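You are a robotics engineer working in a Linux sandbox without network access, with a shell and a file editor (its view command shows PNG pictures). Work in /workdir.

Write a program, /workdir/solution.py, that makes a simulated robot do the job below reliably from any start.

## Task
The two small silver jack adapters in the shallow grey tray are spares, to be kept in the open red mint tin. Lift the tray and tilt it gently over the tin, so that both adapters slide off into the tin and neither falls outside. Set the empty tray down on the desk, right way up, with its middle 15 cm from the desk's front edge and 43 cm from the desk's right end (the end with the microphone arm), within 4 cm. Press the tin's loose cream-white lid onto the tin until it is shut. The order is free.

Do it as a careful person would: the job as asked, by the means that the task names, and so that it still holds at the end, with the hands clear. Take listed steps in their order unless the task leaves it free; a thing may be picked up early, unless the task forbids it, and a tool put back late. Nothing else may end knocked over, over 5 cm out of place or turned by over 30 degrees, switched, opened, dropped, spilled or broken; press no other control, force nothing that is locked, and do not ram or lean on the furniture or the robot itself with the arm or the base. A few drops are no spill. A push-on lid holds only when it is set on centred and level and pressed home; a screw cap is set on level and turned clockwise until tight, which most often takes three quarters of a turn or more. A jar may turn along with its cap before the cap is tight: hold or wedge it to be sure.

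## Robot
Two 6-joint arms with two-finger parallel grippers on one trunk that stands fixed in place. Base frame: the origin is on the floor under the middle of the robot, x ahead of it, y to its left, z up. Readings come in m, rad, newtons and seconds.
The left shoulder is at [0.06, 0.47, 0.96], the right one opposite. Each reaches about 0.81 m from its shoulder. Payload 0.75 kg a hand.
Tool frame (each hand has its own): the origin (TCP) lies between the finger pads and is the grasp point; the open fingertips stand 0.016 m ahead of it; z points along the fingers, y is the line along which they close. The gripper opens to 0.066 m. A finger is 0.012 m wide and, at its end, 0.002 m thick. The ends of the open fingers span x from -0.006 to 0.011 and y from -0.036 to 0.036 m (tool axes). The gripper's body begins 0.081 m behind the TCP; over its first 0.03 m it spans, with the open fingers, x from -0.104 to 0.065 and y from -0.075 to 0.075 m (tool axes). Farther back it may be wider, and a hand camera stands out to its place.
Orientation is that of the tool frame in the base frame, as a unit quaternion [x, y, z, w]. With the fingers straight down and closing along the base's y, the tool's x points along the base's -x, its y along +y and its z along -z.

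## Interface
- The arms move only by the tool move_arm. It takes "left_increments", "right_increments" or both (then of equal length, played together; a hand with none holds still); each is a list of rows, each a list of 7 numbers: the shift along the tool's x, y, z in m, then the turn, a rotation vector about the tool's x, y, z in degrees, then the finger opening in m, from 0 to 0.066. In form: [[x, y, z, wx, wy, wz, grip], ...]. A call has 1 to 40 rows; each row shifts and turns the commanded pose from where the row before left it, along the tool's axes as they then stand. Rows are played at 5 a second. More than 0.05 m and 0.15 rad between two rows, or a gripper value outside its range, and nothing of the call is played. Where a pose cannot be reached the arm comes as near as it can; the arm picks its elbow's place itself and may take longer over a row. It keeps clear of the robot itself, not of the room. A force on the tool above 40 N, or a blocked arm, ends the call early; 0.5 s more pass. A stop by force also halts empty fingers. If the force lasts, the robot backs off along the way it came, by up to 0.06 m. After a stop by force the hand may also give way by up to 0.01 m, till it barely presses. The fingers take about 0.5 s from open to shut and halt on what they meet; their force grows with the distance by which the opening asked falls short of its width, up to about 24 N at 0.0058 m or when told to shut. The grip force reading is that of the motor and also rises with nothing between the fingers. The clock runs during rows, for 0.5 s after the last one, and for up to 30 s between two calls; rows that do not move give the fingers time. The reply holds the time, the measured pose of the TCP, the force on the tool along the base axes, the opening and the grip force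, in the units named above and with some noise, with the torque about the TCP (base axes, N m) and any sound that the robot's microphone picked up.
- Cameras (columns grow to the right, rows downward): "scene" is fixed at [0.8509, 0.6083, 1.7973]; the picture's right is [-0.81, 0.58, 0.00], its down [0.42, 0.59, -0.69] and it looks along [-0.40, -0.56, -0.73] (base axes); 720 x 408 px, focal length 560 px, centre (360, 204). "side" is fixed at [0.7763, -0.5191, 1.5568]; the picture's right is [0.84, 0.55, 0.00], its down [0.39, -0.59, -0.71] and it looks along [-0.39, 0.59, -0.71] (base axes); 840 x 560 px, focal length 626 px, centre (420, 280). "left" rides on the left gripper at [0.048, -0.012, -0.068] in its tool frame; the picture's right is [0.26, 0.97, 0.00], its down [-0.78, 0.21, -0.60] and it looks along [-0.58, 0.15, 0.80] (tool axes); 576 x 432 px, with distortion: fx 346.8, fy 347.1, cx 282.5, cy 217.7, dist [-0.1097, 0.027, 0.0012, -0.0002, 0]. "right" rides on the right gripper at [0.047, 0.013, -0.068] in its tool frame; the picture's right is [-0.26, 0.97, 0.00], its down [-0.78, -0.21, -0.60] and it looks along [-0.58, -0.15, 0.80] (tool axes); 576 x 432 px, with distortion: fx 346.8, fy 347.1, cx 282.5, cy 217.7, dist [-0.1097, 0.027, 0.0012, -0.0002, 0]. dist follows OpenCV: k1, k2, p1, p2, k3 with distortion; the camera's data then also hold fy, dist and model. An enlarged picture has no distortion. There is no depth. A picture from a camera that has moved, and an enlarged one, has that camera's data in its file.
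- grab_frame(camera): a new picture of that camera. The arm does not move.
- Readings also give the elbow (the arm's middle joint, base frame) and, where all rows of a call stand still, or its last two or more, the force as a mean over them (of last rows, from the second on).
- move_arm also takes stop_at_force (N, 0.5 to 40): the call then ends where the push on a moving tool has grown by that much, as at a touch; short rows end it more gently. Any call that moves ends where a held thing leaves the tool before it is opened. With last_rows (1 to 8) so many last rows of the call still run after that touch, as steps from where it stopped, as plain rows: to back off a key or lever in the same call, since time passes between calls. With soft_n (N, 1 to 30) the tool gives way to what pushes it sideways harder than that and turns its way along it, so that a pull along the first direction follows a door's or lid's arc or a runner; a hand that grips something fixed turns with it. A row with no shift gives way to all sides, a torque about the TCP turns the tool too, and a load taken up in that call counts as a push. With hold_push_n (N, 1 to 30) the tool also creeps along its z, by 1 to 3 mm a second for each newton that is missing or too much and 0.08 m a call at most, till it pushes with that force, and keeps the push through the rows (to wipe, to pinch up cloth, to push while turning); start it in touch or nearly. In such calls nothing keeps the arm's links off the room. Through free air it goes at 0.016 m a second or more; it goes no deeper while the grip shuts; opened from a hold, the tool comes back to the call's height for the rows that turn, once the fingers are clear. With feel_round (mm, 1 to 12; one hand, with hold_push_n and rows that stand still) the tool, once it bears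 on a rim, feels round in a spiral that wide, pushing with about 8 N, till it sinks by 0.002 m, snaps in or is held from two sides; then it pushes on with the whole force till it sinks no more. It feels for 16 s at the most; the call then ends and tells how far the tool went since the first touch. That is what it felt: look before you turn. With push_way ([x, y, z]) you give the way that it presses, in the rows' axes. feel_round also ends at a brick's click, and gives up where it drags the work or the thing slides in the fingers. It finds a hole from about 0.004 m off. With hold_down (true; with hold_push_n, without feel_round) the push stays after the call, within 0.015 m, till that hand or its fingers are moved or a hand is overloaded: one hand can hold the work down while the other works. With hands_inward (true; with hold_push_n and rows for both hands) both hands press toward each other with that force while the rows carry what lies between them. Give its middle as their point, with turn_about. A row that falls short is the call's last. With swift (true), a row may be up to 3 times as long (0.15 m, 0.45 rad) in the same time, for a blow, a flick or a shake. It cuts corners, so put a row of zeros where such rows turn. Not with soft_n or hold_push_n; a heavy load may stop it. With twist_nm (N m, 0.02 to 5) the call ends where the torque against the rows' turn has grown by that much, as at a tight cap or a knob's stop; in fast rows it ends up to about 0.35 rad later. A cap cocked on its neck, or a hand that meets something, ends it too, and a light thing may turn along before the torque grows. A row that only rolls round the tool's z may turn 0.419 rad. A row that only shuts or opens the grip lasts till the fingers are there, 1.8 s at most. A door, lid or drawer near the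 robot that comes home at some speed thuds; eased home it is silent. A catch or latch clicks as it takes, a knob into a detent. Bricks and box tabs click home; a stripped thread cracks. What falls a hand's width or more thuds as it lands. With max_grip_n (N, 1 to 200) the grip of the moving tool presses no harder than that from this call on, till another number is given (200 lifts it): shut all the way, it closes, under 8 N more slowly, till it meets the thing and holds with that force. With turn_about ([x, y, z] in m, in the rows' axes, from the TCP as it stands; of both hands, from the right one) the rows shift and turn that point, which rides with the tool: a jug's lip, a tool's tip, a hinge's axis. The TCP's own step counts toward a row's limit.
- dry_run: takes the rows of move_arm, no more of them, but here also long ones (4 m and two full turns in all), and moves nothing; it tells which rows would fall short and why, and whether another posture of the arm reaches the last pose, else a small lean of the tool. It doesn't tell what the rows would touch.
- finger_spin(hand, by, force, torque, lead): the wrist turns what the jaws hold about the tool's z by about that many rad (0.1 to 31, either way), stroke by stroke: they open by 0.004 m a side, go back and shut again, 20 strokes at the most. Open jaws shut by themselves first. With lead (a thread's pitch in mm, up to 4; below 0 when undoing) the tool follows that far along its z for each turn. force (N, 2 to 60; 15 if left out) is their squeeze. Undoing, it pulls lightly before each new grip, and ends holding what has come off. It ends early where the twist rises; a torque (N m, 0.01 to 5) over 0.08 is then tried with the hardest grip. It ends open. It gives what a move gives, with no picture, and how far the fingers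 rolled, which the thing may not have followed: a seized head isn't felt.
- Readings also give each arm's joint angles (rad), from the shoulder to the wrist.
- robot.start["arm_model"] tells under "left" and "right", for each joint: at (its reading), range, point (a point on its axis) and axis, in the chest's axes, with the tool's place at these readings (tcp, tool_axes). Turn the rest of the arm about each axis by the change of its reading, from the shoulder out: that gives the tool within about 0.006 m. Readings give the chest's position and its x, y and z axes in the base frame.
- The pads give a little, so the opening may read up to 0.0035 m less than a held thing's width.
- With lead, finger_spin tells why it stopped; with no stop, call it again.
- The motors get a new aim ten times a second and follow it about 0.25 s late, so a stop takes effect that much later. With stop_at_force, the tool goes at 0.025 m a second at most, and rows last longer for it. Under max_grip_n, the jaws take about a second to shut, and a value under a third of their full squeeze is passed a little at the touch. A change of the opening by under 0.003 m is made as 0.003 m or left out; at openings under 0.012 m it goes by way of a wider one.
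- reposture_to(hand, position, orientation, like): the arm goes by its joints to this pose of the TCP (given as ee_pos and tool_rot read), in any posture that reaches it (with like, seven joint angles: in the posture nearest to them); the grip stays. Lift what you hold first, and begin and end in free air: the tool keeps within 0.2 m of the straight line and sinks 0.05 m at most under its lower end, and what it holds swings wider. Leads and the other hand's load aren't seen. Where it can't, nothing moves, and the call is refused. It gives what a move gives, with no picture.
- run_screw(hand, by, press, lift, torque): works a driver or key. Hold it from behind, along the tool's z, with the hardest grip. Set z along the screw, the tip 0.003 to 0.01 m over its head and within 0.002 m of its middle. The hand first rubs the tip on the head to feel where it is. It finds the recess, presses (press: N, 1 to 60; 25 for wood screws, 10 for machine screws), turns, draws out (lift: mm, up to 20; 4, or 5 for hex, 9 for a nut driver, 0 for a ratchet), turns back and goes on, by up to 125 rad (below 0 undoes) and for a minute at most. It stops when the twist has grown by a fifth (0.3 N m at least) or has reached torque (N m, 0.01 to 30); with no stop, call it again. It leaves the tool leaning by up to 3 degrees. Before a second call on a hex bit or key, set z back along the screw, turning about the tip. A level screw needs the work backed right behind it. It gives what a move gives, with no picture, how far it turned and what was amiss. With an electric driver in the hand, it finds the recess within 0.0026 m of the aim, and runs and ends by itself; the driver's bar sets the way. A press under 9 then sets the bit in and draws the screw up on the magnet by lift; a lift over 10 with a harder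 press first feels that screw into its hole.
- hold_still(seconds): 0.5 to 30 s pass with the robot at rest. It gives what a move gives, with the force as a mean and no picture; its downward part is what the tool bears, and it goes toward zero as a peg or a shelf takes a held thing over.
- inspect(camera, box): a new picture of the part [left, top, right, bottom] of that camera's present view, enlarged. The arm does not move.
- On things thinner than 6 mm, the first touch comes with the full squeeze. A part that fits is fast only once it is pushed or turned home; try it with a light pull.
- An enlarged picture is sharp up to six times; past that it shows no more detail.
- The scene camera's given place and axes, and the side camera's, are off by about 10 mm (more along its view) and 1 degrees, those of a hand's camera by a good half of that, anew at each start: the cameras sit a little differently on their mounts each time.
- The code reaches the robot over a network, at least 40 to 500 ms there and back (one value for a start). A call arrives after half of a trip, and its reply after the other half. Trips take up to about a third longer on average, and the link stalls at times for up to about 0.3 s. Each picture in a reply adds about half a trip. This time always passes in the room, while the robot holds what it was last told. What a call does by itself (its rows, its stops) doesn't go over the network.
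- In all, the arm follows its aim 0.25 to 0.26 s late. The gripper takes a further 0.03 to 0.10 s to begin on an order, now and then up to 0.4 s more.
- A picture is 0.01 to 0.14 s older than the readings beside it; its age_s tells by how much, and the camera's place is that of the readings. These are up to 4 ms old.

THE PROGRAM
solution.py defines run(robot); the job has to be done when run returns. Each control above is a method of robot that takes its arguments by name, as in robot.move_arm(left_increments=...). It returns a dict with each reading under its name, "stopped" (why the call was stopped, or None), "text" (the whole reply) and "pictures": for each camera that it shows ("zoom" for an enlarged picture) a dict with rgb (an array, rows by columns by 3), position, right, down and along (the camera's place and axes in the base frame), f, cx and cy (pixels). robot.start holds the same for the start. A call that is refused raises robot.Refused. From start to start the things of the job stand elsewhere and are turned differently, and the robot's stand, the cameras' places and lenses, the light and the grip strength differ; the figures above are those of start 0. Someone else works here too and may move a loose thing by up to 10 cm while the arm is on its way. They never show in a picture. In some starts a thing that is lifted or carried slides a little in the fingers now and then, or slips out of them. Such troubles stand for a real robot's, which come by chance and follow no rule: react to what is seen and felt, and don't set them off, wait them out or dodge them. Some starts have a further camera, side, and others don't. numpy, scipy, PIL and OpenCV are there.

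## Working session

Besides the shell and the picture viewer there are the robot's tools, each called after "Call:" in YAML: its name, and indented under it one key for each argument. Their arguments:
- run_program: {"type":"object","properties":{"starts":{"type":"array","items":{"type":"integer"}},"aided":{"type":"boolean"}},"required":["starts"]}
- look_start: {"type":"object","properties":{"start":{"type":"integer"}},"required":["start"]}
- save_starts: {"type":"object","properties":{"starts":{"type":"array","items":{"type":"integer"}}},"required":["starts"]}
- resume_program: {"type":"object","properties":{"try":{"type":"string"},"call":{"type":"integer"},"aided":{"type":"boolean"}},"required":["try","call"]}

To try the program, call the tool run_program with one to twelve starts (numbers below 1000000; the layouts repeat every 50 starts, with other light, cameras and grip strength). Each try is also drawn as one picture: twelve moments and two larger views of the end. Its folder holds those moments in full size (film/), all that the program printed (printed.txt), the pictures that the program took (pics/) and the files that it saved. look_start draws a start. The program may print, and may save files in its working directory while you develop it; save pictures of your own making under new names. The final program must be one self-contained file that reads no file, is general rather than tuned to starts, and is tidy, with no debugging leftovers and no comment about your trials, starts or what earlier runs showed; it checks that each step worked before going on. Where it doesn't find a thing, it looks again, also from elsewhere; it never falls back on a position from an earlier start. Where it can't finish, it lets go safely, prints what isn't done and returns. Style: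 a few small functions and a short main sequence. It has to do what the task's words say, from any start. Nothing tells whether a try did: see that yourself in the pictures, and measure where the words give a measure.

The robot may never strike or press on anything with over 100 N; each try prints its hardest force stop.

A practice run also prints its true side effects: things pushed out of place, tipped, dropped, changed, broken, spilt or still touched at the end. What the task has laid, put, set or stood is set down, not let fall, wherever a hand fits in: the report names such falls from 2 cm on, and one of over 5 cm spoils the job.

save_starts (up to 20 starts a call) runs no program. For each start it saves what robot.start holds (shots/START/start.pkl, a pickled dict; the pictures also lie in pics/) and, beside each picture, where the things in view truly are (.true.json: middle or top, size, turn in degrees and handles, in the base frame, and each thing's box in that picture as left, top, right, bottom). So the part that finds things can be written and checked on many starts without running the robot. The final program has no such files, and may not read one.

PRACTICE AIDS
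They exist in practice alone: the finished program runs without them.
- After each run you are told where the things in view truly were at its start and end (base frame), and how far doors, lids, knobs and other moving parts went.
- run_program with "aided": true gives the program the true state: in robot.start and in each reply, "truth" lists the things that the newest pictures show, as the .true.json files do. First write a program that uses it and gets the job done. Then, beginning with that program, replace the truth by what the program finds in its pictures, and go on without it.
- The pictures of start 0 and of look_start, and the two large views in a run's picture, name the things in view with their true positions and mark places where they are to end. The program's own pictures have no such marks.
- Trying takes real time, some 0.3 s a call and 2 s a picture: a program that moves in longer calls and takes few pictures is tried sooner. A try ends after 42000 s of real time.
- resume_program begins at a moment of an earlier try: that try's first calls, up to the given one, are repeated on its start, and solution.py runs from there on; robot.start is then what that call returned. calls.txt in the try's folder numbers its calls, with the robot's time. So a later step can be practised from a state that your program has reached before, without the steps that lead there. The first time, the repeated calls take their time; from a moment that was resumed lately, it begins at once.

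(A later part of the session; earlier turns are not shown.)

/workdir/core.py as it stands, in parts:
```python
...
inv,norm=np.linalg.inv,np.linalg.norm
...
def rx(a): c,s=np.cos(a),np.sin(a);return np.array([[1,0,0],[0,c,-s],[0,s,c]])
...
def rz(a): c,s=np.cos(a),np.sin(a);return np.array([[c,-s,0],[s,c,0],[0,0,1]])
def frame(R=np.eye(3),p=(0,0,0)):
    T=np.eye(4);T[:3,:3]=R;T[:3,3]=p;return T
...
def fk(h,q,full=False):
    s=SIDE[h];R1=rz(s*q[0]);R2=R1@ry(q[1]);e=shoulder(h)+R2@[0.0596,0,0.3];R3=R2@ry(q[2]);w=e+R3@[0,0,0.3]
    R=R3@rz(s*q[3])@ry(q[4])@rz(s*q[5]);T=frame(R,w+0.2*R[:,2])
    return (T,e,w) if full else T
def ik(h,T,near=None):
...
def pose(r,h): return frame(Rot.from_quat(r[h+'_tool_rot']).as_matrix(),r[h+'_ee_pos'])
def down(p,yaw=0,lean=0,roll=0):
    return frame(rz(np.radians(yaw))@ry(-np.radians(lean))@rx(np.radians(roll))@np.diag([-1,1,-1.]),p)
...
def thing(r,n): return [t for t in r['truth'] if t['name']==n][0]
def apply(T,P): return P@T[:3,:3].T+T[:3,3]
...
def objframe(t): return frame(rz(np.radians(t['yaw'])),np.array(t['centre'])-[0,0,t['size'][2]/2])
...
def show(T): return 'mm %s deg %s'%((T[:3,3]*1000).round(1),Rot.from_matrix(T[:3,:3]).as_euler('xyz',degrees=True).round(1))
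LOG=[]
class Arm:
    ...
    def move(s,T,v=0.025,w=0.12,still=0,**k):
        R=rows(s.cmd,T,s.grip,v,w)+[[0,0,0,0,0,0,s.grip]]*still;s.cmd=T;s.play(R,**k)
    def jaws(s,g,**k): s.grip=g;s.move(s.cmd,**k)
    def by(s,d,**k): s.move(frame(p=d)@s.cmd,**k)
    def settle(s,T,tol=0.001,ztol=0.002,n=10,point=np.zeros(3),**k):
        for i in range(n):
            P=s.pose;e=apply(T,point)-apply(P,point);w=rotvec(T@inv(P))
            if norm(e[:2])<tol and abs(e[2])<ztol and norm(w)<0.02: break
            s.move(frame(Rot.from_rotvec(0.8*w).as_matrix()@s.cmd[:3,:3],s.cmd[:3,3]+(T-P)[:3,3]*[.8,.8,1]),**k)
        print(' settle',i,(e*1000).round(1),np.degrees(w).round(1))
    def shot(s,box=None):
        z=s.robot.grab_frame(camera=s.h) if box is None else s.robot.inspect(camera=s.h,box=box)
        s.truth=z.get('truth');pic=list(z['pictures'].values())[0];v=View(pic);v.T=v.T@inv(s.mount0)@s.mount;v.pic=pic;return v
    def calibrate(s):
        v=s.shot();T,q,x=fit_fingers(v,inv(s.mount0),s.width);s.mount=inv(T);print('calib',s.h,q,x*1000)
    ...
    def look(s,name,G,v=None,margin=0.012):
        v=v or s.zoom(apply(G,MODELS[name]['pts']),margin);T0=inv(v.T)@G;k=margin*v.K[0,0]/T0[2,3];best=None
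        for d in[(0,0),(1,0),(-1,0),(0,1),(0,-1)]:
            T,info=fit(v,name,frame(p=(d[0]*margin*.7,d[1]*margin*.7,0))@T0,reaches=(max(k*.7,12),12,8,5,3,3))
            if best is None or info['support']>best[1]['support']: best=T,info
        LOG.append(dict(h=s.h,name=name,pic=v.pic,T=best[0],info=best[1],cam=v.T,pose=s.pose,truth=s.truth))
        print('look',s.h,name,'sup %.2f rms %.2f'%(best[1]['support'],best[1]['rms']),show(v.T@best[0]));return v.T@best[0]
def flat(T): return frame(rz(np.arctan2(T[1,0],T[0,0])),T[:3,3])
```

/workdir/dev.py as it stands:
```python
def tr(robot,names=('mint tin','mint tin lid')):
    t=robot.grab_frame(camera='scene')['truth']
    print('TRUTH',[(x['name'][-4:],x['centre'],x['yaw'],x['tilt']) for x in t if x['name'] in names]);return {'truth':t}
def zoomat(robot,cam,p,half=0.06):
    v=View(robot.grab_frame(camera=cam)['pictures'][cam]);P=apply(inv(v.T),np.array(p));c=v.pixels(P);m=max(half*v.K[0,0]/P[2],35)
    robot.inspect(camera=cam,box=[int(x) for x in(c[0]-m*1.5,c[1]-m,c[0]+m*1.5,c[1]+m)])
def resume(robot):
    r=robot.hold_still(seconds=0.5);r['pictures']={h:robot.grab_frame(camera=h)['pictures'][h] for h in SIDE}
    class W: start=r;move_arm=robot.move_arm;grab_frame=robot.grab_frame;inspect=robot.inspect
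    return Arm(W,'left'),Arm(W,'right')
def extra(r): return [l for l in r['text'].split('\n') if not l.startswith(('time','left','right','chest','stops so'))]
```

```bash
cd /workdir; sed -n '100,112p' core.py | head -5; grep -n "def dark\|^norm" core.py; cat exp1.py exp2.py exp3.py; cat poursim.py; cat tab.py; cat shots/0/pics/*scene*.true.json | head -c 3500; ls shots/0 shots/0/pics; ls runs; ls runs/*006*
```

```text
                if w>0: cv2.circle(im,tuple(np.round((p+.5)*scale-.5).astype(int)),1 if not g else 0,(0,200,0) if g else (255,0,255),1)
    if crop and allp:
        a=np.concatenate(allp)*scale;x0,y0=np.maximum(a.min(0)-25,0).astype(int);x1,y1=(a.max(0)+25).astype(int);im=im[y0:y1,x0:x1]
    return im
def dark(c): return -np.log(np.maximum(c[...,0],0)+40)
104:def dark(c): return -np.log(np.maximum(c[...,0],0)+40)
def run(robot):
    r=robot.start;rng=np.random.default_rng(5);log=[]
    cmd={h:pose(r,h) for h in SIDE};mount={h:np.linalg.inv(cmd[h])@campose(r['pictures'][h]) for h in SIDE}
    tgt={'left':np.array(thing(r,'mint tin lid')['centre']),'right':np.array(thing(r,'badge blank tray')['centre'])}
    truth=r['truth']
    def go(h,T,g=0.066):
        nonlocal r
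        r=robot.move_arm(**{h+'_increments':rows(cmd[h],T,g)+[[0,0,0,0,0,0,g]]});cmd[h]=T
        if r['stopped']: print('STOP',r['stopped'])
    def rec(h,z,tag):
        log.append(dict(h=h,tag=tag,cmd=cmd[h],r={k:v for k,v in r.items() if k not in('pictures','truth')},pic=list(z['pictures'].values())[0],truth=z['truth']))
    for h in('right','left'):
        s=SIDE[h]
        go(h,down([0.26,-s*0.16,0.95],0,20))
        go(h,down(tgt[h]+[-0.1,0,0.12],0,10))
        for g in(0.066,0.04,0.02,0.0):
            go(h,cmd[h],g);go(h,cmd[h],g);rec(h,robot.grab_frame(camera=h),'fingers')
        rec(h,robot.inspect(camera=h,box=[200,100,380,235]),'tipzoom')
        n=0
        while n<16:
            T=down([0,0,0],s*rng.uniform(-30,110),rng.uniform(-15,40),rng.uniform(-20,20))
            C=T@mount[h];dist=rng.uniform(0.17,0.24)+(0.04 if h=='right' else 0)
            T[:3,3]=tgt[h]-dist*(C[:3,2]-0.25*C[:3,1])-C[:3,3]
            q=ik(h,T)
            if q is None or q[2]<0.6 or q[4]<0.35 or T[2,3]<0.9 or -s*T[1,3]<0.03: continue
            if h=='right' and T[2,3]>0.95: continue
            go(h,T,0.0);n+=1
            z=robot.grab_frame(camera=h);rec(h,z,'pose')
        go(h,down([0.26,-s*0.2,0.95],0,20))
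    pickle.dump(dict(log=log,truth=truth),open('data.pkl','wb'))
def run(robot):
    r=robot.start;h='left';cmd=pose(r,h);rng=np.random.default_rng(1)
    def go(T,g=0.066,still=0):
        nonlocal r,cmd
        r=robot.move_arm(**{h+'_increments':rows(cmd,T,g)+[[0,0,0,0,0,0,g]]*still});cmd=T
    go(down([0.26,0.16,0.95],0,20));T0=down([0.42,0.1,0.93],0,10);go(T0,still=1)
    q0=ik(h,T0);log=[]
    for k in [0]*2+list(range(1,7))+list(range(5,-7,-1))+[-6]*3+list(range(-5,1)):
        go(fk(h,q0+np.radians(0.3*k)*np.array([1,-1,1,1,1,1])));log.append((r['time_s'],k*0.3,*(np.degrees(ik(h,pose(r,h))-q0)*np.array([1,-1,1,1,1,1]))))
    pickle.dump(log,open('d.pkl','wb'))
def run(robot):
    L,R=resume(robot)
    R.by([-0.06,-0.08,0]);L.r=R.r;L.cmd=L.pose
    L.settle(down([0.392,0.029,0.8865],-93,0),ztol=0.001);L.jaws(0.04,still=1);print(L.width,L.force);tr(robot)
    L.by([0,0,0.03]);tr(robot);print(extra(L.r))
    L.move(down([0.36,0.1,1.0],-90,0));L.move(down([0.4,0.05,1.05],-50,110),still=2);tr(robot)
    zoomat(robot,'side',L.pose[:3,3]);zoomat(robot,'scene',L.pose[:3,3])
import mujoco, numpy as np, sys
from scipy.spatial.transform import Rotation as Rot
# tray frame: origin at outer pouring corner, floor underside; +x along long wall, +y along short wall, +z up
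def xml(rng,tinyaw):
    mu=rng.uniform(0.25,0.9); kind=rng.choice(['cylinder','cylinder','capsule','box'],p=[.35,.35,.1,.2])
    def ad(x,y,flip):
        if kind=='box': g='<geom type="box" size="0.0095 0.00475 0.00475" pos="-0.0135 0 0" density="6000"/><geom type="cylinder" size="0.0032" fromto="-0.004 0 0 0.023 0 0" density="7000"/>'
        elif kind=='capsule': g='<geom type="cylinder" size="0.00475" fromto="-0.023 0 0 -0.004 0 0" density="7000"/><geom type="capsule" size="0.0032" fromto="-0.004 0 0 0.02 0 0" density="7000"/>'
        else: g='<geom type="cylinder" size="0.00475" fromto="-0.023 0 0 -0.004 0 0" density="7000"/><geom type="cylinder" size="0.0032" fromto="-0.004 0 0 0.023 0 0" density="7000"/>'
        return f'<body><freejoint/>{g}</body>'
    w=0.0025
    return f'''<mujoco><option timestep="0.001" cone="elliptic" impratio="5" integrator="implicitfast"/>
<default><geom friction="{mu} 0.002 {rng.uniform(0.00002,0.0004)}" condim="{rng.choice([4,6])}" solref="{rng.uniform(0.003,0.008)} 1"/></default>
<worldbody><geom type="plane" size="1 1 .1" contype="2" conaffinity="1"/>
<body euler="0 0 {tinyaw}"><geom type="box" size=".0325 .025 .001" pos="0 0 .001" contype="2" conaffinity="1"/>
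<geom type="box" size=".001 .025 .035" pos=".0315 0 .035" contype="2" conaffinity="1"/><geom type="box" size=".001 .025 .035" pos="-.0315 0 .035" contype="2" conaffinity="1"/>
<geom type="box" size=".0325 .001 .035" pos="0 .024 .035" contype="2" conaffinity="1"/><geom type="box" size=".0325 .001 .035" pos="0 -.024 .035" contype="2" conaffinity="1"/></body>
<body gravcomp="1"><freejoint/><inertial pos="0 0 0" mass="100" diaginertia="10 10 10"/>
<geom type="box" size=".075 .05 .0015" pos=".075 .05 .0015" contype="4" conaffinity="1"/>
<geom type="box" size=".075 {w/2} .007" pos=".075 {w/2} .007" contype="4" conaffinity="1"/><geom type="box" size=".075 {w/2} .007" pos=".075 {.1-w/2} .007" contype="4" conaffinity="1"/>
<geom type="box" size="{w/2} .05 .007" pos="{w/2} .05 .007" contype="4" conaffinity="1"/><geom type="box" size="{w/2} .05 .007" pos="{.15-w/2} .05 .007" contype="4" conaffinity="1"/></body>
{ad(0,0,0)}{ad(0,0,0)}</worldbody></mujoco>''',(round(mu,2),str(kind))
def orient(theta,psi):
    # downhill direction in tray plane: -(sin psi, cos psi); in the world it points along +x
    d=-np.array([np.sin(psi),np.cos(psi)])
    return Rot.from_euler('y',theta)*Rot.from_euler('z',-np.arctan2(d[1],d[0]))
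LIP=np.array([0,0,0.014])
def trial(seed,psi=45,psi0=None,tinyaw=90,off=(0,0),depth=0.01,tmax=135,rate=20,err=0.003,flip=False,trace=False):
    rng=np.random.default_rng(seed)
    x,info=xml(rng,tinyaw+rng.normal()*2);m=mujoco.MjModel.from_xml_string(x);d=mujoco.MjData(m)
    e=rng.normal(size=3)*err; psi+=rng.normal()*3
    if psi0 is None: psi0=psi
    def P(t):
        th=np.clip((t-0.2)*rate,0,tmax)
        ps=np.interp(th,[0,25,60],[psi0,psi0,psi])
        R=orient(np.radians(th),np.radians(ps))
        z=0.07+np.interp(th,[0,50,80,200],[0.025,0.015,-depth,-depth])
        return np.array([off[0],off[1],z])+e-R.apply(LIP),R
    p,R=P(0)
    side=rng.choice([-1,1])
    for k,(a,b) in enumerate([(0.091,0.05),(0.066,0.05+side*0.009)]):
        if flip: a=0.15-a
        d.qpos[7+7*k:10+7*k]=p+R.apply([a+rng.normal()*0.001,b,0.008]);d.qpos[10+7*k:14+7*k]=(R*Rot.from_euler('z',np.pi*flip+rng.normal()*0.02)).as_quat(scalar_first=True)
    T=0.2+tmax/rate+0.8;dt=0.02;left=[None,None]
    for t in np.arange(0,T,dt):
        p,R=P(t);p2,R2=P(t+dt)
        d.qpos[:3]=p;d.qpos[3:7]=R.as_quat(scalar_first=True);d.qvel[:3]=(p2-p)/dt;d.qvel[3:6]=(R.inv()*R2).as_rotvec()/dt
        mujoco.mj_step(m,d,20)
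        for k in range(2):
            c=d.xipos[3+k]
            if left[k] is None and c[2]<0.07-depth-0.012: left[k]=(round((t-0.2)*rate),np.round(c[:2]*1000))
    res=''
    for k in range(2):
        c=Rot.from_euler('z',-tinyaw,degrees=True).apply(d.xipos[3+k])
        res+='I' if abs(c[0])<0.031 and abs(c[1])<0.024 and c[2]<0.045 else ('S' if c[2]>0.045 else 'O')
    return res,info,left
if __name__=='__main__':
    import time;t=time.time()
    for s in range(10): print(trial(s,off=(0.0,0.0)))
    print(time.time()-t)
import json,glob,os,pickle
for s in range(50):
    if not os.path.exists(f'shots/{s}/start.pkl'): continue
    T={}
    for f in glob.glob(f'shots/{s}/pics/*.true.json'):
        for t in json.load(open(f))['things']:
            T.setdefault(t['name'],[])
            t.pop('box',None)
            if t not in T[t['name']]: T[t['name']].append(t)
    d=pickle.load(open(f'shots/{s}/start.pkl','rb'))
    def g(n):
        return ' '.join(f"{t.get('centre',t.get('top'))} {t.get('yaw')}" for t in T.get(n,[]))
    print(s,'tray',g('badge blank tray'),'tin',g('mint tin'),'lid',g('mint tin lid'),'desk',g('studio desk'))
    print('      mic',g('microphone boom'),'hp',g('headphones'), 'ad',g('jack adapter'), [n for n in T if n not in ('badge blank tray','mint tin','mint tin lid','studio desk','microphone boom','headphones','jack adapter')])
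    print('      sizes',[T[n][0]['size'] for n in ('badge blank tray','mint tin','mint tin lid','studio desk','jack adapter') if n in T], list(d['pictures']), d['chest position'])
{"time_s": 0.0, "things": [{"name": "badge blank tray", "centre": [0.5, -0.18, 0.807], "size": [0.15, 0.1, 0.014], "yaw": -90.0, "tilt": 0, "foot_top_z": [0.8, 0.814], "box": [247, 212, 315, 272]}, {"name": "mint tin", "centre": [0.623, 0.044, 0.835], "size": [0.065, 0.05, 0.07], "yaw": 93.0, "tilt": 0, "foot_top_z": [0.8, 0.87], "box": [261, 303, 302, 356]}, {"name": "jack adapter", "centre": [0.5, -0.196, 0.809], "size": [0.046, 0.009, 0.01], "yaw": -90.0, "tilt": 1, "foot_top_z": [0.803, 0.814], "box": [271, 229, 283, 243]}, {"name": "jack adapter", "centre": [0.509, -0.171, 0.809], "size": [0.046, 0.009, 0.01], "yaw": -90.0, "tilt": 1, "foot_top_z": [0.803, 0.814], "box": [273, 237, 286, 252]}, {"name": "studio desk", "top": [0.52, -0.01, 0.8], "size": [1.36, 0.34], "yaw": -90.0}, {"name": "microphone boom", "centre": [0.522, -0.336, 1.223], "handles": [[0.469, -0.479, 1.233]], "moves": "turns", "axis": [0.94, -0.34, 0.0], "pivot": [0.437, -0.567, 1.15], "now": 45.0, "shut_open": [-5.0, 45.0], "box": [192, 0, 230, 89]}, {"name": "mint tin lid", "centre": [0.5, 0.1, 0.806], "size": [0.068, 0.053, 0.012], "yaw": -90.0, "tilt": 0, "foot_top_z": [0.8, 0.812], "box": [330, 308, 369, 345]}, {"name": "headphones", "centre": [0.521, 0.344, 0.842], "size": [0.178, 0.194, 0.09], "yaw": -70.0, "tilt": 1, "foot_top_z": [0.796, 0.889], "box": [374, 357, 480, 408]}]}shots/0:
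pics
start.pkl

shots/0/pics:
000_left.json
000_left.png
000_left.true.json
000_right.json
000_right.png
000_right.true.json
000_scene.json
000_scene.png
000_scene.true.json
000_side.json
000_side.png
000_side.true.json
003_start0
004_start13
004_start18
004_start5
005_start1
005_start5
006_start39
007_start39
008_start39
calls.txt
film
film.png
log.pkl
pics
printed.txt
solution.py
```

View /workdir/start0/pics/000_side.png

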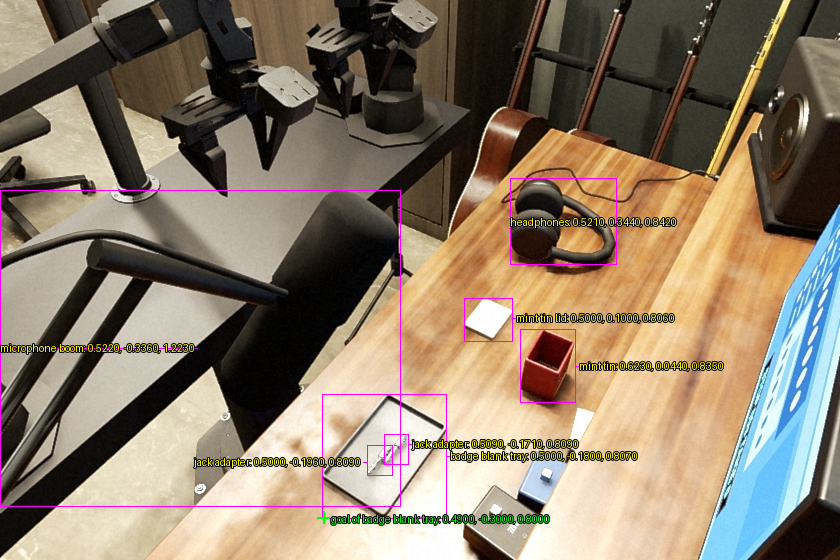

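View /workdir/start0/pics/000_scene.png

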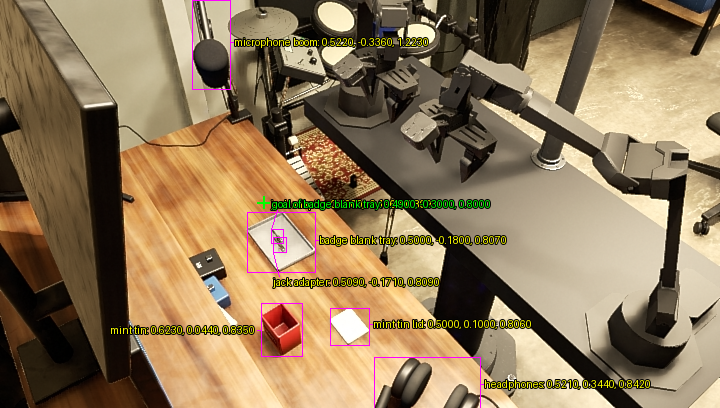

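```bash
cd /workdir; cat > lay.py <<'E'
import json,glob,os,pickle
import numpy as np
def layout(s):
    T={}
    for f in glob.glob(f'shots/{s}/pics/*.true.json'):
        for t in json.load(open(f))['things']: T.setdefault(t['name'],t)
    return T
STARTS=[s for s in range(50) if os.path.exists(f'shots/{s}/start.pkl')]
if __name__=='__main__':
  for s in STARTS:
    T=layout(s);d=pickle.load(open(f'shots/{s}/start.pkl','rb'))
    t=T['mint tin'];print(s,T['studio desk']['top'][:2],'tin',t['centre'][:2],round(t['yaw']),'tray',T['badge blank tray']['centre'][:2],round(T['badge blank tray']['yaw']),'side' if 'side' in d['pictures'] else '-',np.round(d['left_ee_pos'],2),np.round(d['right_ee_pos'],2))
E
python3 lay.py; sed -n 1,40p runs/006_start39/calls.txt | cut -c1-150 | head -8; sed -n 1,200p runs/008_start39/printed.txt | cut -c1-220
```

```text
0 [0.52, -0.01] tin [0.623, 0.044] 93 tray [0.5, -0.18] -90 side [0.27 0.1  1.13] [ 0.26 -0.12  1.13]
1 [0.52, 0.04] tin [0.579, 0.003] 19 tray [0.5, -0.13] -90 side [0.26 0.12 1.16] [ 0.26 -0.13  1.13]
2 [0.42, -0.01] tin [0.509, 0.019] 78 tray [0.4, -0.18] -90 side [0.28 0.08 1.12] [ 0.26 -0.13  1.13]
3 [0.47, 0.04] tin [0.351, 0.049] 151 tray [0.45, -0.13] -90 side [0.27 0.11 1.13] [ 0.27 -0.11  1.13]
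4 [0.42, -0.01] tin [0.514, 0.035] 129 tray [0.4, -0.18] -90 side [0.28 0.06 1.12] [ 0.26 -0.12  1.13]
5 [0.52, -0.01] tin [0.564, -0.014] 71 tray [0.5, -0.18] -90 side [0.27 0.1  1.13] [ 0.31 -0.17  1.13]
6 [0.47, -0.01] tin [0.587, -0.015] 37 tray [0.45, -0.18] -90 side [0.27 0.1  1.13] [ 0.31 -0.18  1.13]
7 [0.42, 0.04] tin [0.519, 0.095] 56 tray [0.4, -0.13] -90 side [0.27 0.11 1.13] [ 0.28 -0.09  1.13]
8 [0.42, 0.04] tin [0.53, 0.101] 176 tray [0.4, -0.13] -90 side [0.27 0.11 1.13] [ 0.28 -0.09  1.13]
9 [0.52, -0.01] tin [0.574, 0.057] 99 tray [0.5, -0.18] -90 side [0.28 0.09 1.13] [ 0.26 -0.13  1.13]
10 [0.42, 0.04] tin [0.321, 0.052] 168 tray [0.4, -0.13] -90 side [0.28 0.09 1.13] [ 0.26 -0.13  1.13]
11 [0.47, 0.04] tin [0.356, 0.04] 73 tray [0.45, -0.13] -90 side [0.28 0.09 1.15] [ 0.26 -0.13  1.13]
12 [0.47, 0.09] tin [0.467, 0.052] -28 tray [0.45, -0.08] -90 side [0.27 0.1  1.13] [ 0.26 -0.13  1.13]
13 [0.52, 0.04] tin [0.54, 0.013] 37 tray [0.5, -0.13] -90 side [0.26 0.12 1.13] [ 0.26 -0.13  1.13]
14 [0.47, 0.04] tin [0.557, 0.056] -96 tray [0.45, -0.13] -90 side [0.26 0.12 1.13] [ 0.26 -0.13  1.13]
15 [0.47, 0.09] tin [0.55, -0.004] -3 tray [0.45, -0.08] -90 side [0.26 0.13 1.13] [ 0.26 -0.12  1.13]
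16 [0.42, 0.04] tin [0.359, 0.052] 101 tray [0.4, -0.13] -90 side [0.26 0.13 1.13] [ 0.27 -0.12  1.13]
17 [0.47, -0.01] tin [0.551, 0.077] 103 tray [0.45, -0.18] -90 side [0.28 0.09 1.13] [ 0.31 -0.18  1.13]
18 [0.52, 0.04] tin [0.422, 0.06] 8 tray [0.5, -0.13] -90 side [0.28 0.09 1.13] [ 0.26 -0.12  1.13]
19 [0.47, 0.04] tin [0.354, 0.059] 120 tray [0.45, -0.13] -90 side [0.26 0.13 1.13] [ 0.31 -0.17  1.13]
20 [0.42, 0.09] tin [0.358, 0.068] -51 tray [0.4, -0.08] -90 side [0.26 0.12 1.13] [ 0.27 -0.11  1.13]
21 [0.47, 0.04] tin [0.562, -0.034] -47 tray [0.45, -0.13] -90 side [0.28 0.09 1.13] [ 0.31 -0.17  1.13]
22 [0.42, 0.04] tin [0.494, 0.075] -135 tray [0.4, -0.13] -90 side [0.26 0.12 1.13] [ 0.31 -0.17  1.13]
23 [0.47, 0.04] tin [0.533, 0.118] 74 tray [0.45, -0.13] -90 side [0.3  0.18 1.13] [ 0.27 -0.12  1.15]
24 [0.47, 0.04] tin [0.517, 0.072] 12 tray [0.45, -0.13] -90 side [0.31 0.17 1.13] [ 0.26 -0.13  1.13]
25 [0.52, -0.01] tin [0.598, 0.013] 69 tray [0.5, -0.18] -90 side [0.28 0.06 1.13] [ 0.31 -0.18  1.13]
26 [0.47, 0.04] tin [0.365, 0.042] -153 tray [0.45, -0.13] -90 side [0.27 0.12 1.13] [ 0.27 -0.12  1.13]
27 [0.47, 0.04] tin [0.532, 0.067] 98 tray [0.45, -0.13] -90 side [0.27 0.1  1.13] [ 0.27 -0.1   1.13]
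28 [0.52, 0.04] tin [0.595, 0.12] -8 tray [0.5, -0.13] -90 side [0.26 0.13 1.13] [ 0.27 -0.11  1.13]
29 [0.47, -0.01] tin [0.534, -0.026] -110 tray [0.45, -0.18] -90 side [0.4  0.47 1.12] [ 0.3  -0.18  1.13]
30 [0.42, 0.04] tin [0.47, 0.031] -11 tray [0.4, -0.13] -90 side [0.27 0.1  1.13] [ 0.27 -0.11  1.13]
31 [0.52, -0.01] tin [0.582, 0.093] -54 tray [0.5, -0.18] -90 side [0.27 0.1  1.13] [ 0.26 -0.13  1.13]
32 [0.52, 0.04] tin [0.406, 0.085] 125 tray [0.5, -0.13] -90 side [0.27 0.1  1.13] [ 0.27 -0.11  1.13]
33 [0.47, 0.09] tin [0.404, 0.107] -16 tray [0.45, -0.08] -90 side [0.29 0.2  1.13] [ 0.28 -0.08  1.13]
35 [0.52, -0.01] tin [0.412, 0.052] -95 tray [0.5, -0.18] -90 side [0.27 0.11 1.13] [ 0.3  -0.19  1.13]
36 [0.52, 0.09] tin [0.565, 0.072] -153 tray [0.5, -0.08] -90 side [0.26 0.13 1.13] [ 0.28 -0.08  1.13]
37 [0.47, 0.09] tin [0.521, 0.104] -87 tray [0.45, -0.08] -90 side [0.31 0.17 1.13] [ 0.28 -0.07  1.12]
38 [0.42, 0.04] tin [0.547, 0.079] -82 tray [0.4, -0.13] -90 side [0.27 0.1  1.13] [ 0.26 -0.12  1.13]
39 [0.42, 0.04] tin [0.392, 0.032] 87 tray [0.4, -0.13] -90 side [0.28 0.09 1.13] [ 0.26 -0.13  1.13]
1 2.2 s move_arm
2 5.0 s move_arm
3 5.1 s grab_frame
4 5.3 s inspect
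5 5.6 s inspect
6 7.9 s move_arm
7 10.3 s move_arm
8 10.4 s grab_frame
 settle 9 [-1.   1.9 -2. ] [0.4 0.2 0.2]
0.052 [-0.4 -0.2 -0.3]
TRUTH [(' tin', [0.391, 0.029, 0.835], 87.0, 0), (' lid', [0.391, 0.029, 0.877], -93.0, 0)]
TRUTH [(' tin', [0.389, 0.033, 0.852], 87.0, 1), (' lid', [0.389, 0.032, 0.893], -93.0, 1)]
[]
TRUTH [(' tin', [0.413, 0.017, 1.049], 39.0, 89), (' lid', [0.391, 0.052, 1.049], -141.0, 89)]
```

```bash
cd /workdir; cat > t6.py <<'E'
from core import *
BODY=np.array([[x,y,z] for x in(-.104,.065) for y in(-.075,.075) for z in(-.081,-.13)])
def traypose(tin,th,gap=0.004,back=0.011):
    R=tin[:3,:3]@rx(-np.radians(th));low=min((R@[0,.05,0])[2],(R@[0,.05,.014])[2])
    p=apply(tin,np.array([0,-back,0]))-R@[0,.0475,.014];p[2]=tin[2,3]+.07+gap-low
    return frame(R,p)
for al in(20,30,40):
  for phi in(60,70,87):
    for xy in[(0.40,-0.02),(0.40,0.08)]:
        tin=frame(rz(np.radians(phi)),[*xy,0.8]);G=down([0,-.04875,.024],0,al);out=[];q=None
        for th in(0,45,70,90,110,130):
            T=traypose(tin,th)@G;q=ik('right',T,q)
            if q is None: out.append('none');continue
            _,e,w=fk('right',q,True)
            out.append('%d:q3 %.1f q4 %.1f q5 %.2f q6 %.1f b%.2f w(%.2f %.2f)'%(th,*q[2:],apply(T,BODY)[:,2].min(),w[0],w[2]))
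        print(al,phi,xy,' | '.join(out[0:1]+out[2:4]+out[5:]))
E
python3 t6.py
```

```text
20 60 (0.4, -0.02) 0:q3 1.2 q4 0.1 q5 1.00 q6 -0.4 b0.95 w(0.46 1.09) | 70:q3 1.4 q4 -1.4 q5 1.24 q6 0.5 b0.92 w(0.24 1.04) | 90:q3 1.4 q4 -1.6 q5 1.47 q6 0.6 b0.90 w(0.20 0.97) | 130:q3 1.2 q4 -2.2 q5 1.90 q6 0.5 b0.78 w(0.19 0.82)
20 60 (0.4, 0.08) 0:q3 0.3 q4 0.1 q5 1.38 q6 -0.2 b0.95 w(0.46 1.09) | 70:q3 0.6 q4 -1.2 q5 1.40 q6 0.1 b0.92 w(0.24 1.04) | none | none
20 70 (0.4, -0.02) 0:q3 1.0 q4 0.2 q5 1.10 q6 -0.6 b0.95 w(0.48 1.09) | 70:q3 1.5 q4 -1.5 q5 1.06 q6 0.5 b0.92 w(0.24 1.04) | 90:q3 1.6 q4 -1.8 q5 1.33 q6 0.7 b0.90 w(0.20 0.97) | 130:q3 1.4 q4 -2.2 q5 1.88 q6 0.6 b0.78 w(0.19 0.82)
20 70 (0.4, 0.08) none | 70:q3 0.9 q4 -1.3 q5 1.18 q6 0.2 b0.92 w(0.24 1.04) | 90:q3 0.9 q4 -1.7 q5 1.33 q6 0.3 b0.90 w(0.20 0.97) | none
20 87 (0.4, -0.02) 0:q3 0.6 q4 0.3 q5 1.35 q6 -0.8 b0.95 w(0.50 1.09) | 70:q3 1.7 q4 -1.7 q5 0.75 q6 0.6 b0.92 w(0.25 1.04) | 90:q3 1.8 q4 -2.1 q5 1.12 q6 0.9 b0.90 w(0.21 0.97) | 130:q3 1.7 q4 -2.5 q5 1.87 q6 0.9 b0.78 w(0.19 0.82)
20 87 (0.4, 0.08) none | 70:q3 1.2 q4 -1.4 q5 0.82 q6 0.3 b0.92 w(0.25 1.04) | 90:q3 1.3 q4 -1.9 q5 1.07 q6 0.6 b0.90 w(0.21 0.97) | 130:q3 1.2 q4 -2.5 q5 1.65 q6 0.7 b0.78 w(0.19 0.82)
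30 60 (0.4, -0.02) 0:q3 1.4 q4 0.3 q5 0.73 q6 -0.5 b0.94 w(0.44 1.07) | 70:q3 1.6 q4 -1.5 q5 1.06 q6 0.6 b0.92 w(0.24 1.03) | 90:q3 1.6 q4 -1.8 q5 1.33 q6 0.7 b0.90 w(0.20 0.97) | 130:q3 1.4 q4 -2.2 q5 1.81 q6 0.5 b0.78 w(0.18 0.83)
30 60 (0.4, 0.08) 0:q3 0.9 q4 0.1 q5 0.92 q6 -0.3 b0.94 w(0.44 1.07) | 70:q3 1.0 q4 -1.3 q5 1.16 q6 0.3 b0.92 w(0.24 1.03) | 90:q3 0.9 q4 -1.7 q5 1.33 q6 0.3 b0.90 w(0.20 0.97) | none
30 70 (0.4, -0.02) 0:q3 1.2 q4 0.4 q5 0.84 q6 -0.7 b0.94 w(0.47 1.07) | 70:q3 1.7 q4 -1.7 q5 0.88 q6 0.7 b0.92 w(0.25 1.03) | 90:q3 1.7 q4 -1.9 q5 1.20 q6 0.8 b0.90 w(0.20 0.97) | 130:q3 1.6 q4 -2.4 q5 1.80 q6 0.7 b0.78 w(0.19 0.83)
30 70 (0.4, 0.08) 0:q3 0.6 q4 0.2 q5 1.09 q6 -0.5 b0.94 w(0.47 1.07) | 70:q3 1.1 q4 -1.4 q5 0.96 q6 0.4 b0.92 w(0.25 1.03) | 90:q3 1.2 q4 -1.8 q5 1.18 q6 0.5 b0.90 w(0.20 0.97) | 130:q3 1.0 q4 -2.3 q5 1.58 q6 0.4 b0.78 w(0.19 0.83)
30 87 (0.4, -0.02) 0:q3 0.9 q4 0.4 q5 1.10 q6 -1.0 b0.94 w(0.50 1.07) | 70:q3 1.8 q4 -2.0 q5 0.59 q6 0.9 b0.92 w(0.27 1.03) | 90:q3 1.9 q4 -2.3 q5 1.02 q6 1.1 b0.90 w(0.22 0.97) | 130:q3 1.9 q4 -2.6 q5 1.81 q6 0.9 b0.78 w(0.20 0.83)
30 87 (0.4, 0.08) none | 70:q3 1.4 q4 -1.7 q5 0.62 q6 0.5 b0.92 w(0.27 1.03) | 90:q3 1.5 q4 -2.1 q5 0.94 q6 0.8 b0.90 w(0.22 0.97) | 130:q3 1.4 q4 -2.6 q5 1.58 q6 0.8 b0.78 w(0.20 0.83)
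40 60 (0.4, -0.02) 0:q3 1.5 q4 0.5 q5 0.49 q6 -0.8 b0.92 w(0.43 1.05) | 70:q3 1.7 q4 -1.7 q5 0.90 q6 0.8 b0.91 w(0.24 1.03) | 90:q3 1.7 q4 -1.9 q5 1.20 q6 0.8 b0.90 w(0.20 0.97) | 130:q3 1.6 q4 -2.3 q5 1.71 q6 0.6 b0.78 w(0.18 0.84)
40 60 (0.4, 0.08) 0:q3 1.1 q4 0.3 q5 0.60 q6 -0.4 b0.92 w(0.43 1.05) | 70:q3 1.2 q4 -1.5 q5 0.96 q6 0.5 b0.91 w(0.24 1.03) | 90:q3 1.2 q4 -1.8 q5 1.18 q6 0.5 b0.90 w(0.20 0.97) | 130:q3 1.0 q4 -2.3 q5 1.50 q6 0.3 b0.78 w(0.18 0.84)
40 70 (0.4, -0.02) 0:q3 1.4 q4 0.6 q5 0.64 q6 -1.0 b0.92 w(0.46 1.05) | 70:q3 1.8 q4 -1.9 q5 0.73 q6 0.9 b0.91 w(0.25 1.03) | 90:q3 1.8 q4 -2.1 q5 1.09 q6 0.9 b0.90 w(0.21 0.97) | 130:q3 1.8 q4 -2.5 q5 1.70 q6 0.7 b0.78 w(0.19 0.84)
40 70 (0.4, 0.08) 0:q3 0.9 q4 0.4 q5 0.76 q6 -0.7 b0.92 w(0.46 1.05) | 70:q3 1.3 q4 -1.6 q5 0.77 q6 0.6 b0.91 w(0.25 1.03) | 90:q3 1.4 q4 -2.0 q5 1.03 q6 0.7 b0.90 w(0.21 0.97) | 130:q3 1.3 q4 -2.4 q5 1.49 q6 0.5 b0.78 w(0.19 0.84)
40 87 (0.4, -0.02) 0:q3 1.1 q4 0.7 q5 0.94 q6 -1.2 b0.92 w(0.50 1.05) | 70:q3 1.9 q4 0.6 q5 -0.49 q6 -1.8 b0.91 w(0.28 1.03) | 90:q3 2.0 q4 0.5 q5 -0.95 q6 -1.9 b0.90 w(0.24 0.97) | 130:q3 2.0 q4 0.3 q5 -1.73 q6 -2.2 b0.78 w(0.22 0.84)
40 87 (0.4, 0.08) none | 70:q3 1.5 q4 -2.0 q5 0.45 q6 0.9 b0.91 w(0.28 1.03) | 90:q3 1.6 q4 -2.4 q5 0.83 q6 1.0 b0.90 w(0.24 0.97) | 130:q3 1.5 q4 -2.8 q5 1.49 q6 0.8 b0.78 w(0.22 0.84)
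```

```bash
cd /workdir; cat > exp4.py <<'E'
def traypose(tin,th,gap=0.004,back=0.011):
    R=tin[:3,:3]@rx(-np.radians(th));low=min((R@[0,.05,0])[2],(R@[0,.05,.014])[2])
    p=apply(tin,np.array([0,-back,0]))-R@[0,.0475,.014];p[2]=tin[2,3]+.07+gap-low
    return frame(R,p)
def aim(arm,p,yaw,lean,dist):
    T=down([0,0,0],yaw,lean);C=T@arm.mount;T[:3,3]=p-dist*(C[:3,2]-0.15*C[:3,1])-C[:3,3];return T
def ads(robot):
    t=robot.grab_frame(camera='side')['truth'];print('   ',[(x['name'][-4:],x['centre'],x['yaw'],x['tilt']) for x in t if x['name'] in('jack adapter','badge blank tray','mint tin')])
def run(robot):
    L,R=Arm(robot,'left'),Arm(robot,'right');r=robot.start
    tray=objframe(thing(r,'badge blank tray'))@frame(rz(np.pi));tin=objframe(thing(r,'mint tin'))
    if tin[1,0]<0: tin=tin@frame(rz(np.pi))
    R.move(down([0.26,-0.25,0.97],30,10));L.move(down([0.3,0.25,1.0],-40,10))
    L.move(aim(L,tin[:3,3]+[0,0,.08],-65,25,0.3),still=1);L.calibrate()
    R.move(aim(R,tray[:3,3],90,10,0.22),still=1);R.calibrate();tray=flat(R.look('tray',tray,margin=0.025));tinR=flat(R.look('tin',tin,margin=0.025))
    G=down([0.0,-.04875,.0035+.0222+.001],0,30);R.grip=0.03
    R.move(frame(p=[0,0,.04])@tray@G);R.settle(frame(p=[0,0,.012])@tray@G);R.settle(tray@G,ztol=.001);print(R.force)
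    R.jaws(0,still=2);print('width',R.width,R.force);ads(robot)
    R.by([0,0,.06],v=.01,still=1);ads(robot);R.shot();zoomat(robot,'side',R.pose[:3,3],0.1)
    R.move(frame(p=[0,0,.12])@tray@G,v=.015)
    R.move(traypose(tinR,0,.04)@G,v=.015,w=.05)
    tinL=L.look('tin',tin,margin=0.025)
    fix=np.eye(4)
    for th in(15,30,45,60,70,70,80,90,95,100,105,110,115,120):
        gap=np.interp(th,[0,60,80],[.04,.02,.006]);T=traypose(tinR,th,gap)
        R.move(fix@T@G,v=.01,w=.07,still=1);print('th',th,show(inv(T)@R.pose@inv(G)));ads(robot)
        if th>=45:
            tinL=L.look('tin',tinL);S=L.look('tray',tinL@inv(tinR)@T,margin=.02);rel=inv(flat(tinL))@S
            lip=np.array([0,.0475,.014]);e=apply(inv(tinR)@T,lip)-apply(rel,lip);print('  rel',show(rel),'lip err',e*1000)
            if th<=80: fix=frame(p=tinR[:3,:3]@e)@fix
    zoomat(robot,'side',tin[:3,3]+[0,0,.08],0.1);zoomat(robot,'scene',tin[:3,3]+[0,0,.08],0.1)
    pickle.dump(LOG,open('log.pkl','wb'))
E
cat core.py dev.py exp4.py | grep -v "^from kin\|^from vis" > solution.py; python3 -c "import solution"
```

```text
(no output)
```

Call:
run_program:
  starts: [39]
  aided: true

```text
start 39: the program ran to its end; ended at 59 s after 88 calls; force stops 0; side effects: blank tray tipped; blank tray is still touched; picture: runs/009_start39/film.png
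truly, at the start (base frame, m): badge blank tray middle [0.4, -0.13, 0.807], turned -90.0 degrees; mint tin middle [0.392, 0.032, 0.835], turned 87.0 degrees; jack adapter middle [0.4, -0.146, 0.809], turned -90.0 degrees; jack adapter middle [0.409, -0.121, 0.809], turned -90.0 degrees; studio desk top [0.42, 0.04, 0.8], turned -90.0 degrees; microphone boom middle [0.422, -0.286, 1.223], turned to 45.0 degrees (shut -5.0, open 45.0); mint tin lid middle [0.4, 0.15, 0.806], turned -90.0 degrees; gate pedal footswitch middle [0.566, -0.142, 0.847], slid to -0.0 (shut 0.0, open 0.004); headphones middle [0.421, 0.394, 0.842], turned -70.0 degrees; preamp power switch middle [0.632, -0.24, 0.911], turned to 38.0 degrees (shut 0.0, open 38.0); chorus pedal footswitch middle [0.596, -0.067, 0.847], slid to -0.0 (shut 0.0, open 0.004); pick box lid middle [0.62, 0.015, 0.849], turned -78.0 degrees
truly, at the end (base frame, m): badge blank tray middle [0.404, 0.007, 0.897], turned -89.0 degrees; mint tin middle [0.388, 0.032, 0.835], turned 85.0 degrees; jack adapter middle [0.42, 0.019, 0.804], turned -104.0 degrees; jack adapter middle [0.464, 0.069, 0.804], turned -70.0 degrees; studio desk top [0.42, 0.04, 0.8], turned -90.0 degrees; mint tin lid middle [0.4, 0.15, 0.806], turned -90.0 degrees; chorus pedal footswitch middle [0.596, -0.067, 0.847], slid to -0.0 (shut 0.0, open 0.004); pick box lid middle [0.62, 0.015, 0.849], turned -78.0 degrees; gate pedal footswitch middle [0.566, -0.142, 0.847], slid to -0.0 (shut 0.0, open 0.004); pick box middle [0.62, 0.015, 0.823], turned -78.0 degrees; headphones middle [0.421, 0.394, 0.842], turned -70.0 degrees; chorus pedal middle [0.63, -0.065, 0.82], turned -86.0 degrees; gate pedal middle [0.6, -0.145, 0.82], turned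 -95.0 degrees; gate pedal level knob middle [0.635, -0.133, 0.848], turned to 108.0 degrees (shut 0.0, open 270.0); chorus pedal depth knob middle [0.665, -0.078, 0.848], turned to 108.0 degrees (shut 0.0, open 270.0); gate pedal depth knob middle [0.633, -0.163, 0.848], turned to 108.0 degrees (shut 0.0, open 270.0)
truly, parts that move: microphone boom turns from -5 (shut) to 45 (open) degrees: 45 at the start, 45 to 45 on the way, 45 at the end; gate pedal footswitch slides from 0 (shut) to 4 (open) mm: -0 at the start, -0 to -0 on the way, -0 at the end; preamp power switch turns from 0 (shut) to 38 (open) degrees: 38 at the start, 38 to 38 on the way, 38 at the end; chorus pedal footswitch slides from 0 (shut) to 4 (open) mm: -0 at the start, -0 to -0 on the way, -0 at the end; microphone arm turns from -20 (shut) to 80 (open) degrees: -20 at the start, -20 to -20 on the way, -20 at the end; preamp phantom switch turns from 0 (shut) to 38 (open) degrees: -0 at the start, -0 to -0 on the way, -0 at the end; preamp pad switch turns from 0 (shut) to 38 (open) degrees: -0 at the start, -0 to -0 on the way, -0 at the end; compressor power switch turns from 0 (shut) to 38 (open) degrees: -0 at the start, -0 to -0 on the way, -0 at the end
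-4.5  87.6]
  rel mm [ -0.9 -33.9 121.5] deg [-94.3  -4.5   2.6] lip err [-2.3757 12.3732  5.2637]
th 100 mm [-15.8  30.6  -7.2] deg [ 0.2 -0.1 -0.6]
    [('tray', [0.422, 0.01, 0.904], -90.0, 100), (' tin', [0.39, 0.032, 0.835], 88.0, 0), ('pter', [0.427, -0.001, 0.861], -90.0, 160), ('pter', [0.464, 0.069, 0.804], -70.0, 30)]
look left tin sup 0.81 rms 0.43 mm [387.3  27.3 790.7] deg [ 0.4 -0.3 85.7]
look left tray sup 0.39 rms 0.53 mm [409.7  27.6 918.5] deg [-99.6  -3.2  85.4]
  rel mm [  2.  -22.2 127.8] deg [-99.6  -3.2  -0.2] lip err [-4.6965  5.3904 -0.2339]
th 105 mm [-16.9  33.1  -3.9] deg [ 0.2 -0.2 -0.3]
    [('tray', [0.417, 0.009, 0.902], -90.0, 105), (' tin', [0.39, 0.032, 0.835], 88.0, 0), ('pter', [0.426, -0.003, 0.859], -90.0, 165), ('pter', [0.464, 0.069, 0.804], -70.0, 30)]
look left tin sup 0.88 rms 0.52 mm [387.9  26.5 789.2] deg [ 0.5 -0.5 85.2]
look left tray sup 0.38 rms 0.39 mm [408.3  26.1 916.2] deg [-103.4   -3.3   87.2]
  rel mm [  1.3 -20.4 127. ] deg [-103.4   -3.3    2. ] lip err [-4.0992  6.6813  0.7877]
th 110 mm [-18.   35.9   1.2] deg [ 0.5 -0.3  0. ]
    [('tray', [0.411, 0.008, 0.898], -90.0, 110), (' tin', [0.388, 0.032, 0.835], 85.0, 0), ('pter', [0.42, 0.019, 0.804], -104.0, 90), ('pter', [0.464, 0.069, 0.804], -70.0, 30)]
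look left tin sup 0.86 rms 0.50 mm [385.9  26.1 789.1] deg [ 0.6 -0.4 82.8]
look left tray sup 0.26 rms 0.37 mm [407.3  21.7 910.3] deg [-107.     1.8   81.4]
  rel mm [ -1.7 -21.8 121.3] deg [-107.     1.8   -1.4] lip err [ 3.2943 11.2455  6.5879]
th 115 mm [-18.5  35.1   3.9] deg [ 0.2 -0.4  0. ]
    [('tray', [0.406, 0.007, 0.898], -89.0, 115), (' tin', [0.388, 0.032, 0.835], 85.0, 0), ('pter', [0.42, 0.019, 0.804], -104.0, 90), ('pter', [0.464, 0.069, 0.804], -70.0, 30)]
look left tin sup 0.77 rms 0.44 mm [386.   26.2 788.9] deg [ 0.3 -0.2 83.1]
look left tray sup 0.42 rms 0.47 mm [384.2  48.1 933. ] deg [-115.    -2.9   88.3]
  rel mm [ 21.5   4.4 144.1] deg [-115.    -2.9    5.2] lip err [-24.6657  -8.2741 -16.939 ]
th 120 mm [-18.6  35.5   4.7] deg [ 2.2 -0.1  0.4]
    [('tray', [0.404, 0.007, 0.897], -89.0, 118), (' tin', [0.388, 0.032, 0.835], 85.0, 0), ('pter', [0.42, 0.019, 0.804], -104.0, 90), ('pter', [0.464, 0.069, 0.804], -70.0, 30)]
look left tin sup 0.72 rms 0.42 mm [385.9  26.3 788.9] deg [ 0.3 -0.3 83.2]
look left tray sup 0.41 rms 0.38 mm [388.8  27.7 929.5] deg [-120.1    1.6   83.3]
  rel mm [  1.8  -2.7 140.5] deg [-120.1    1.6    0.2] lip err [ -0.5143   3.457  -14.2646]
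```

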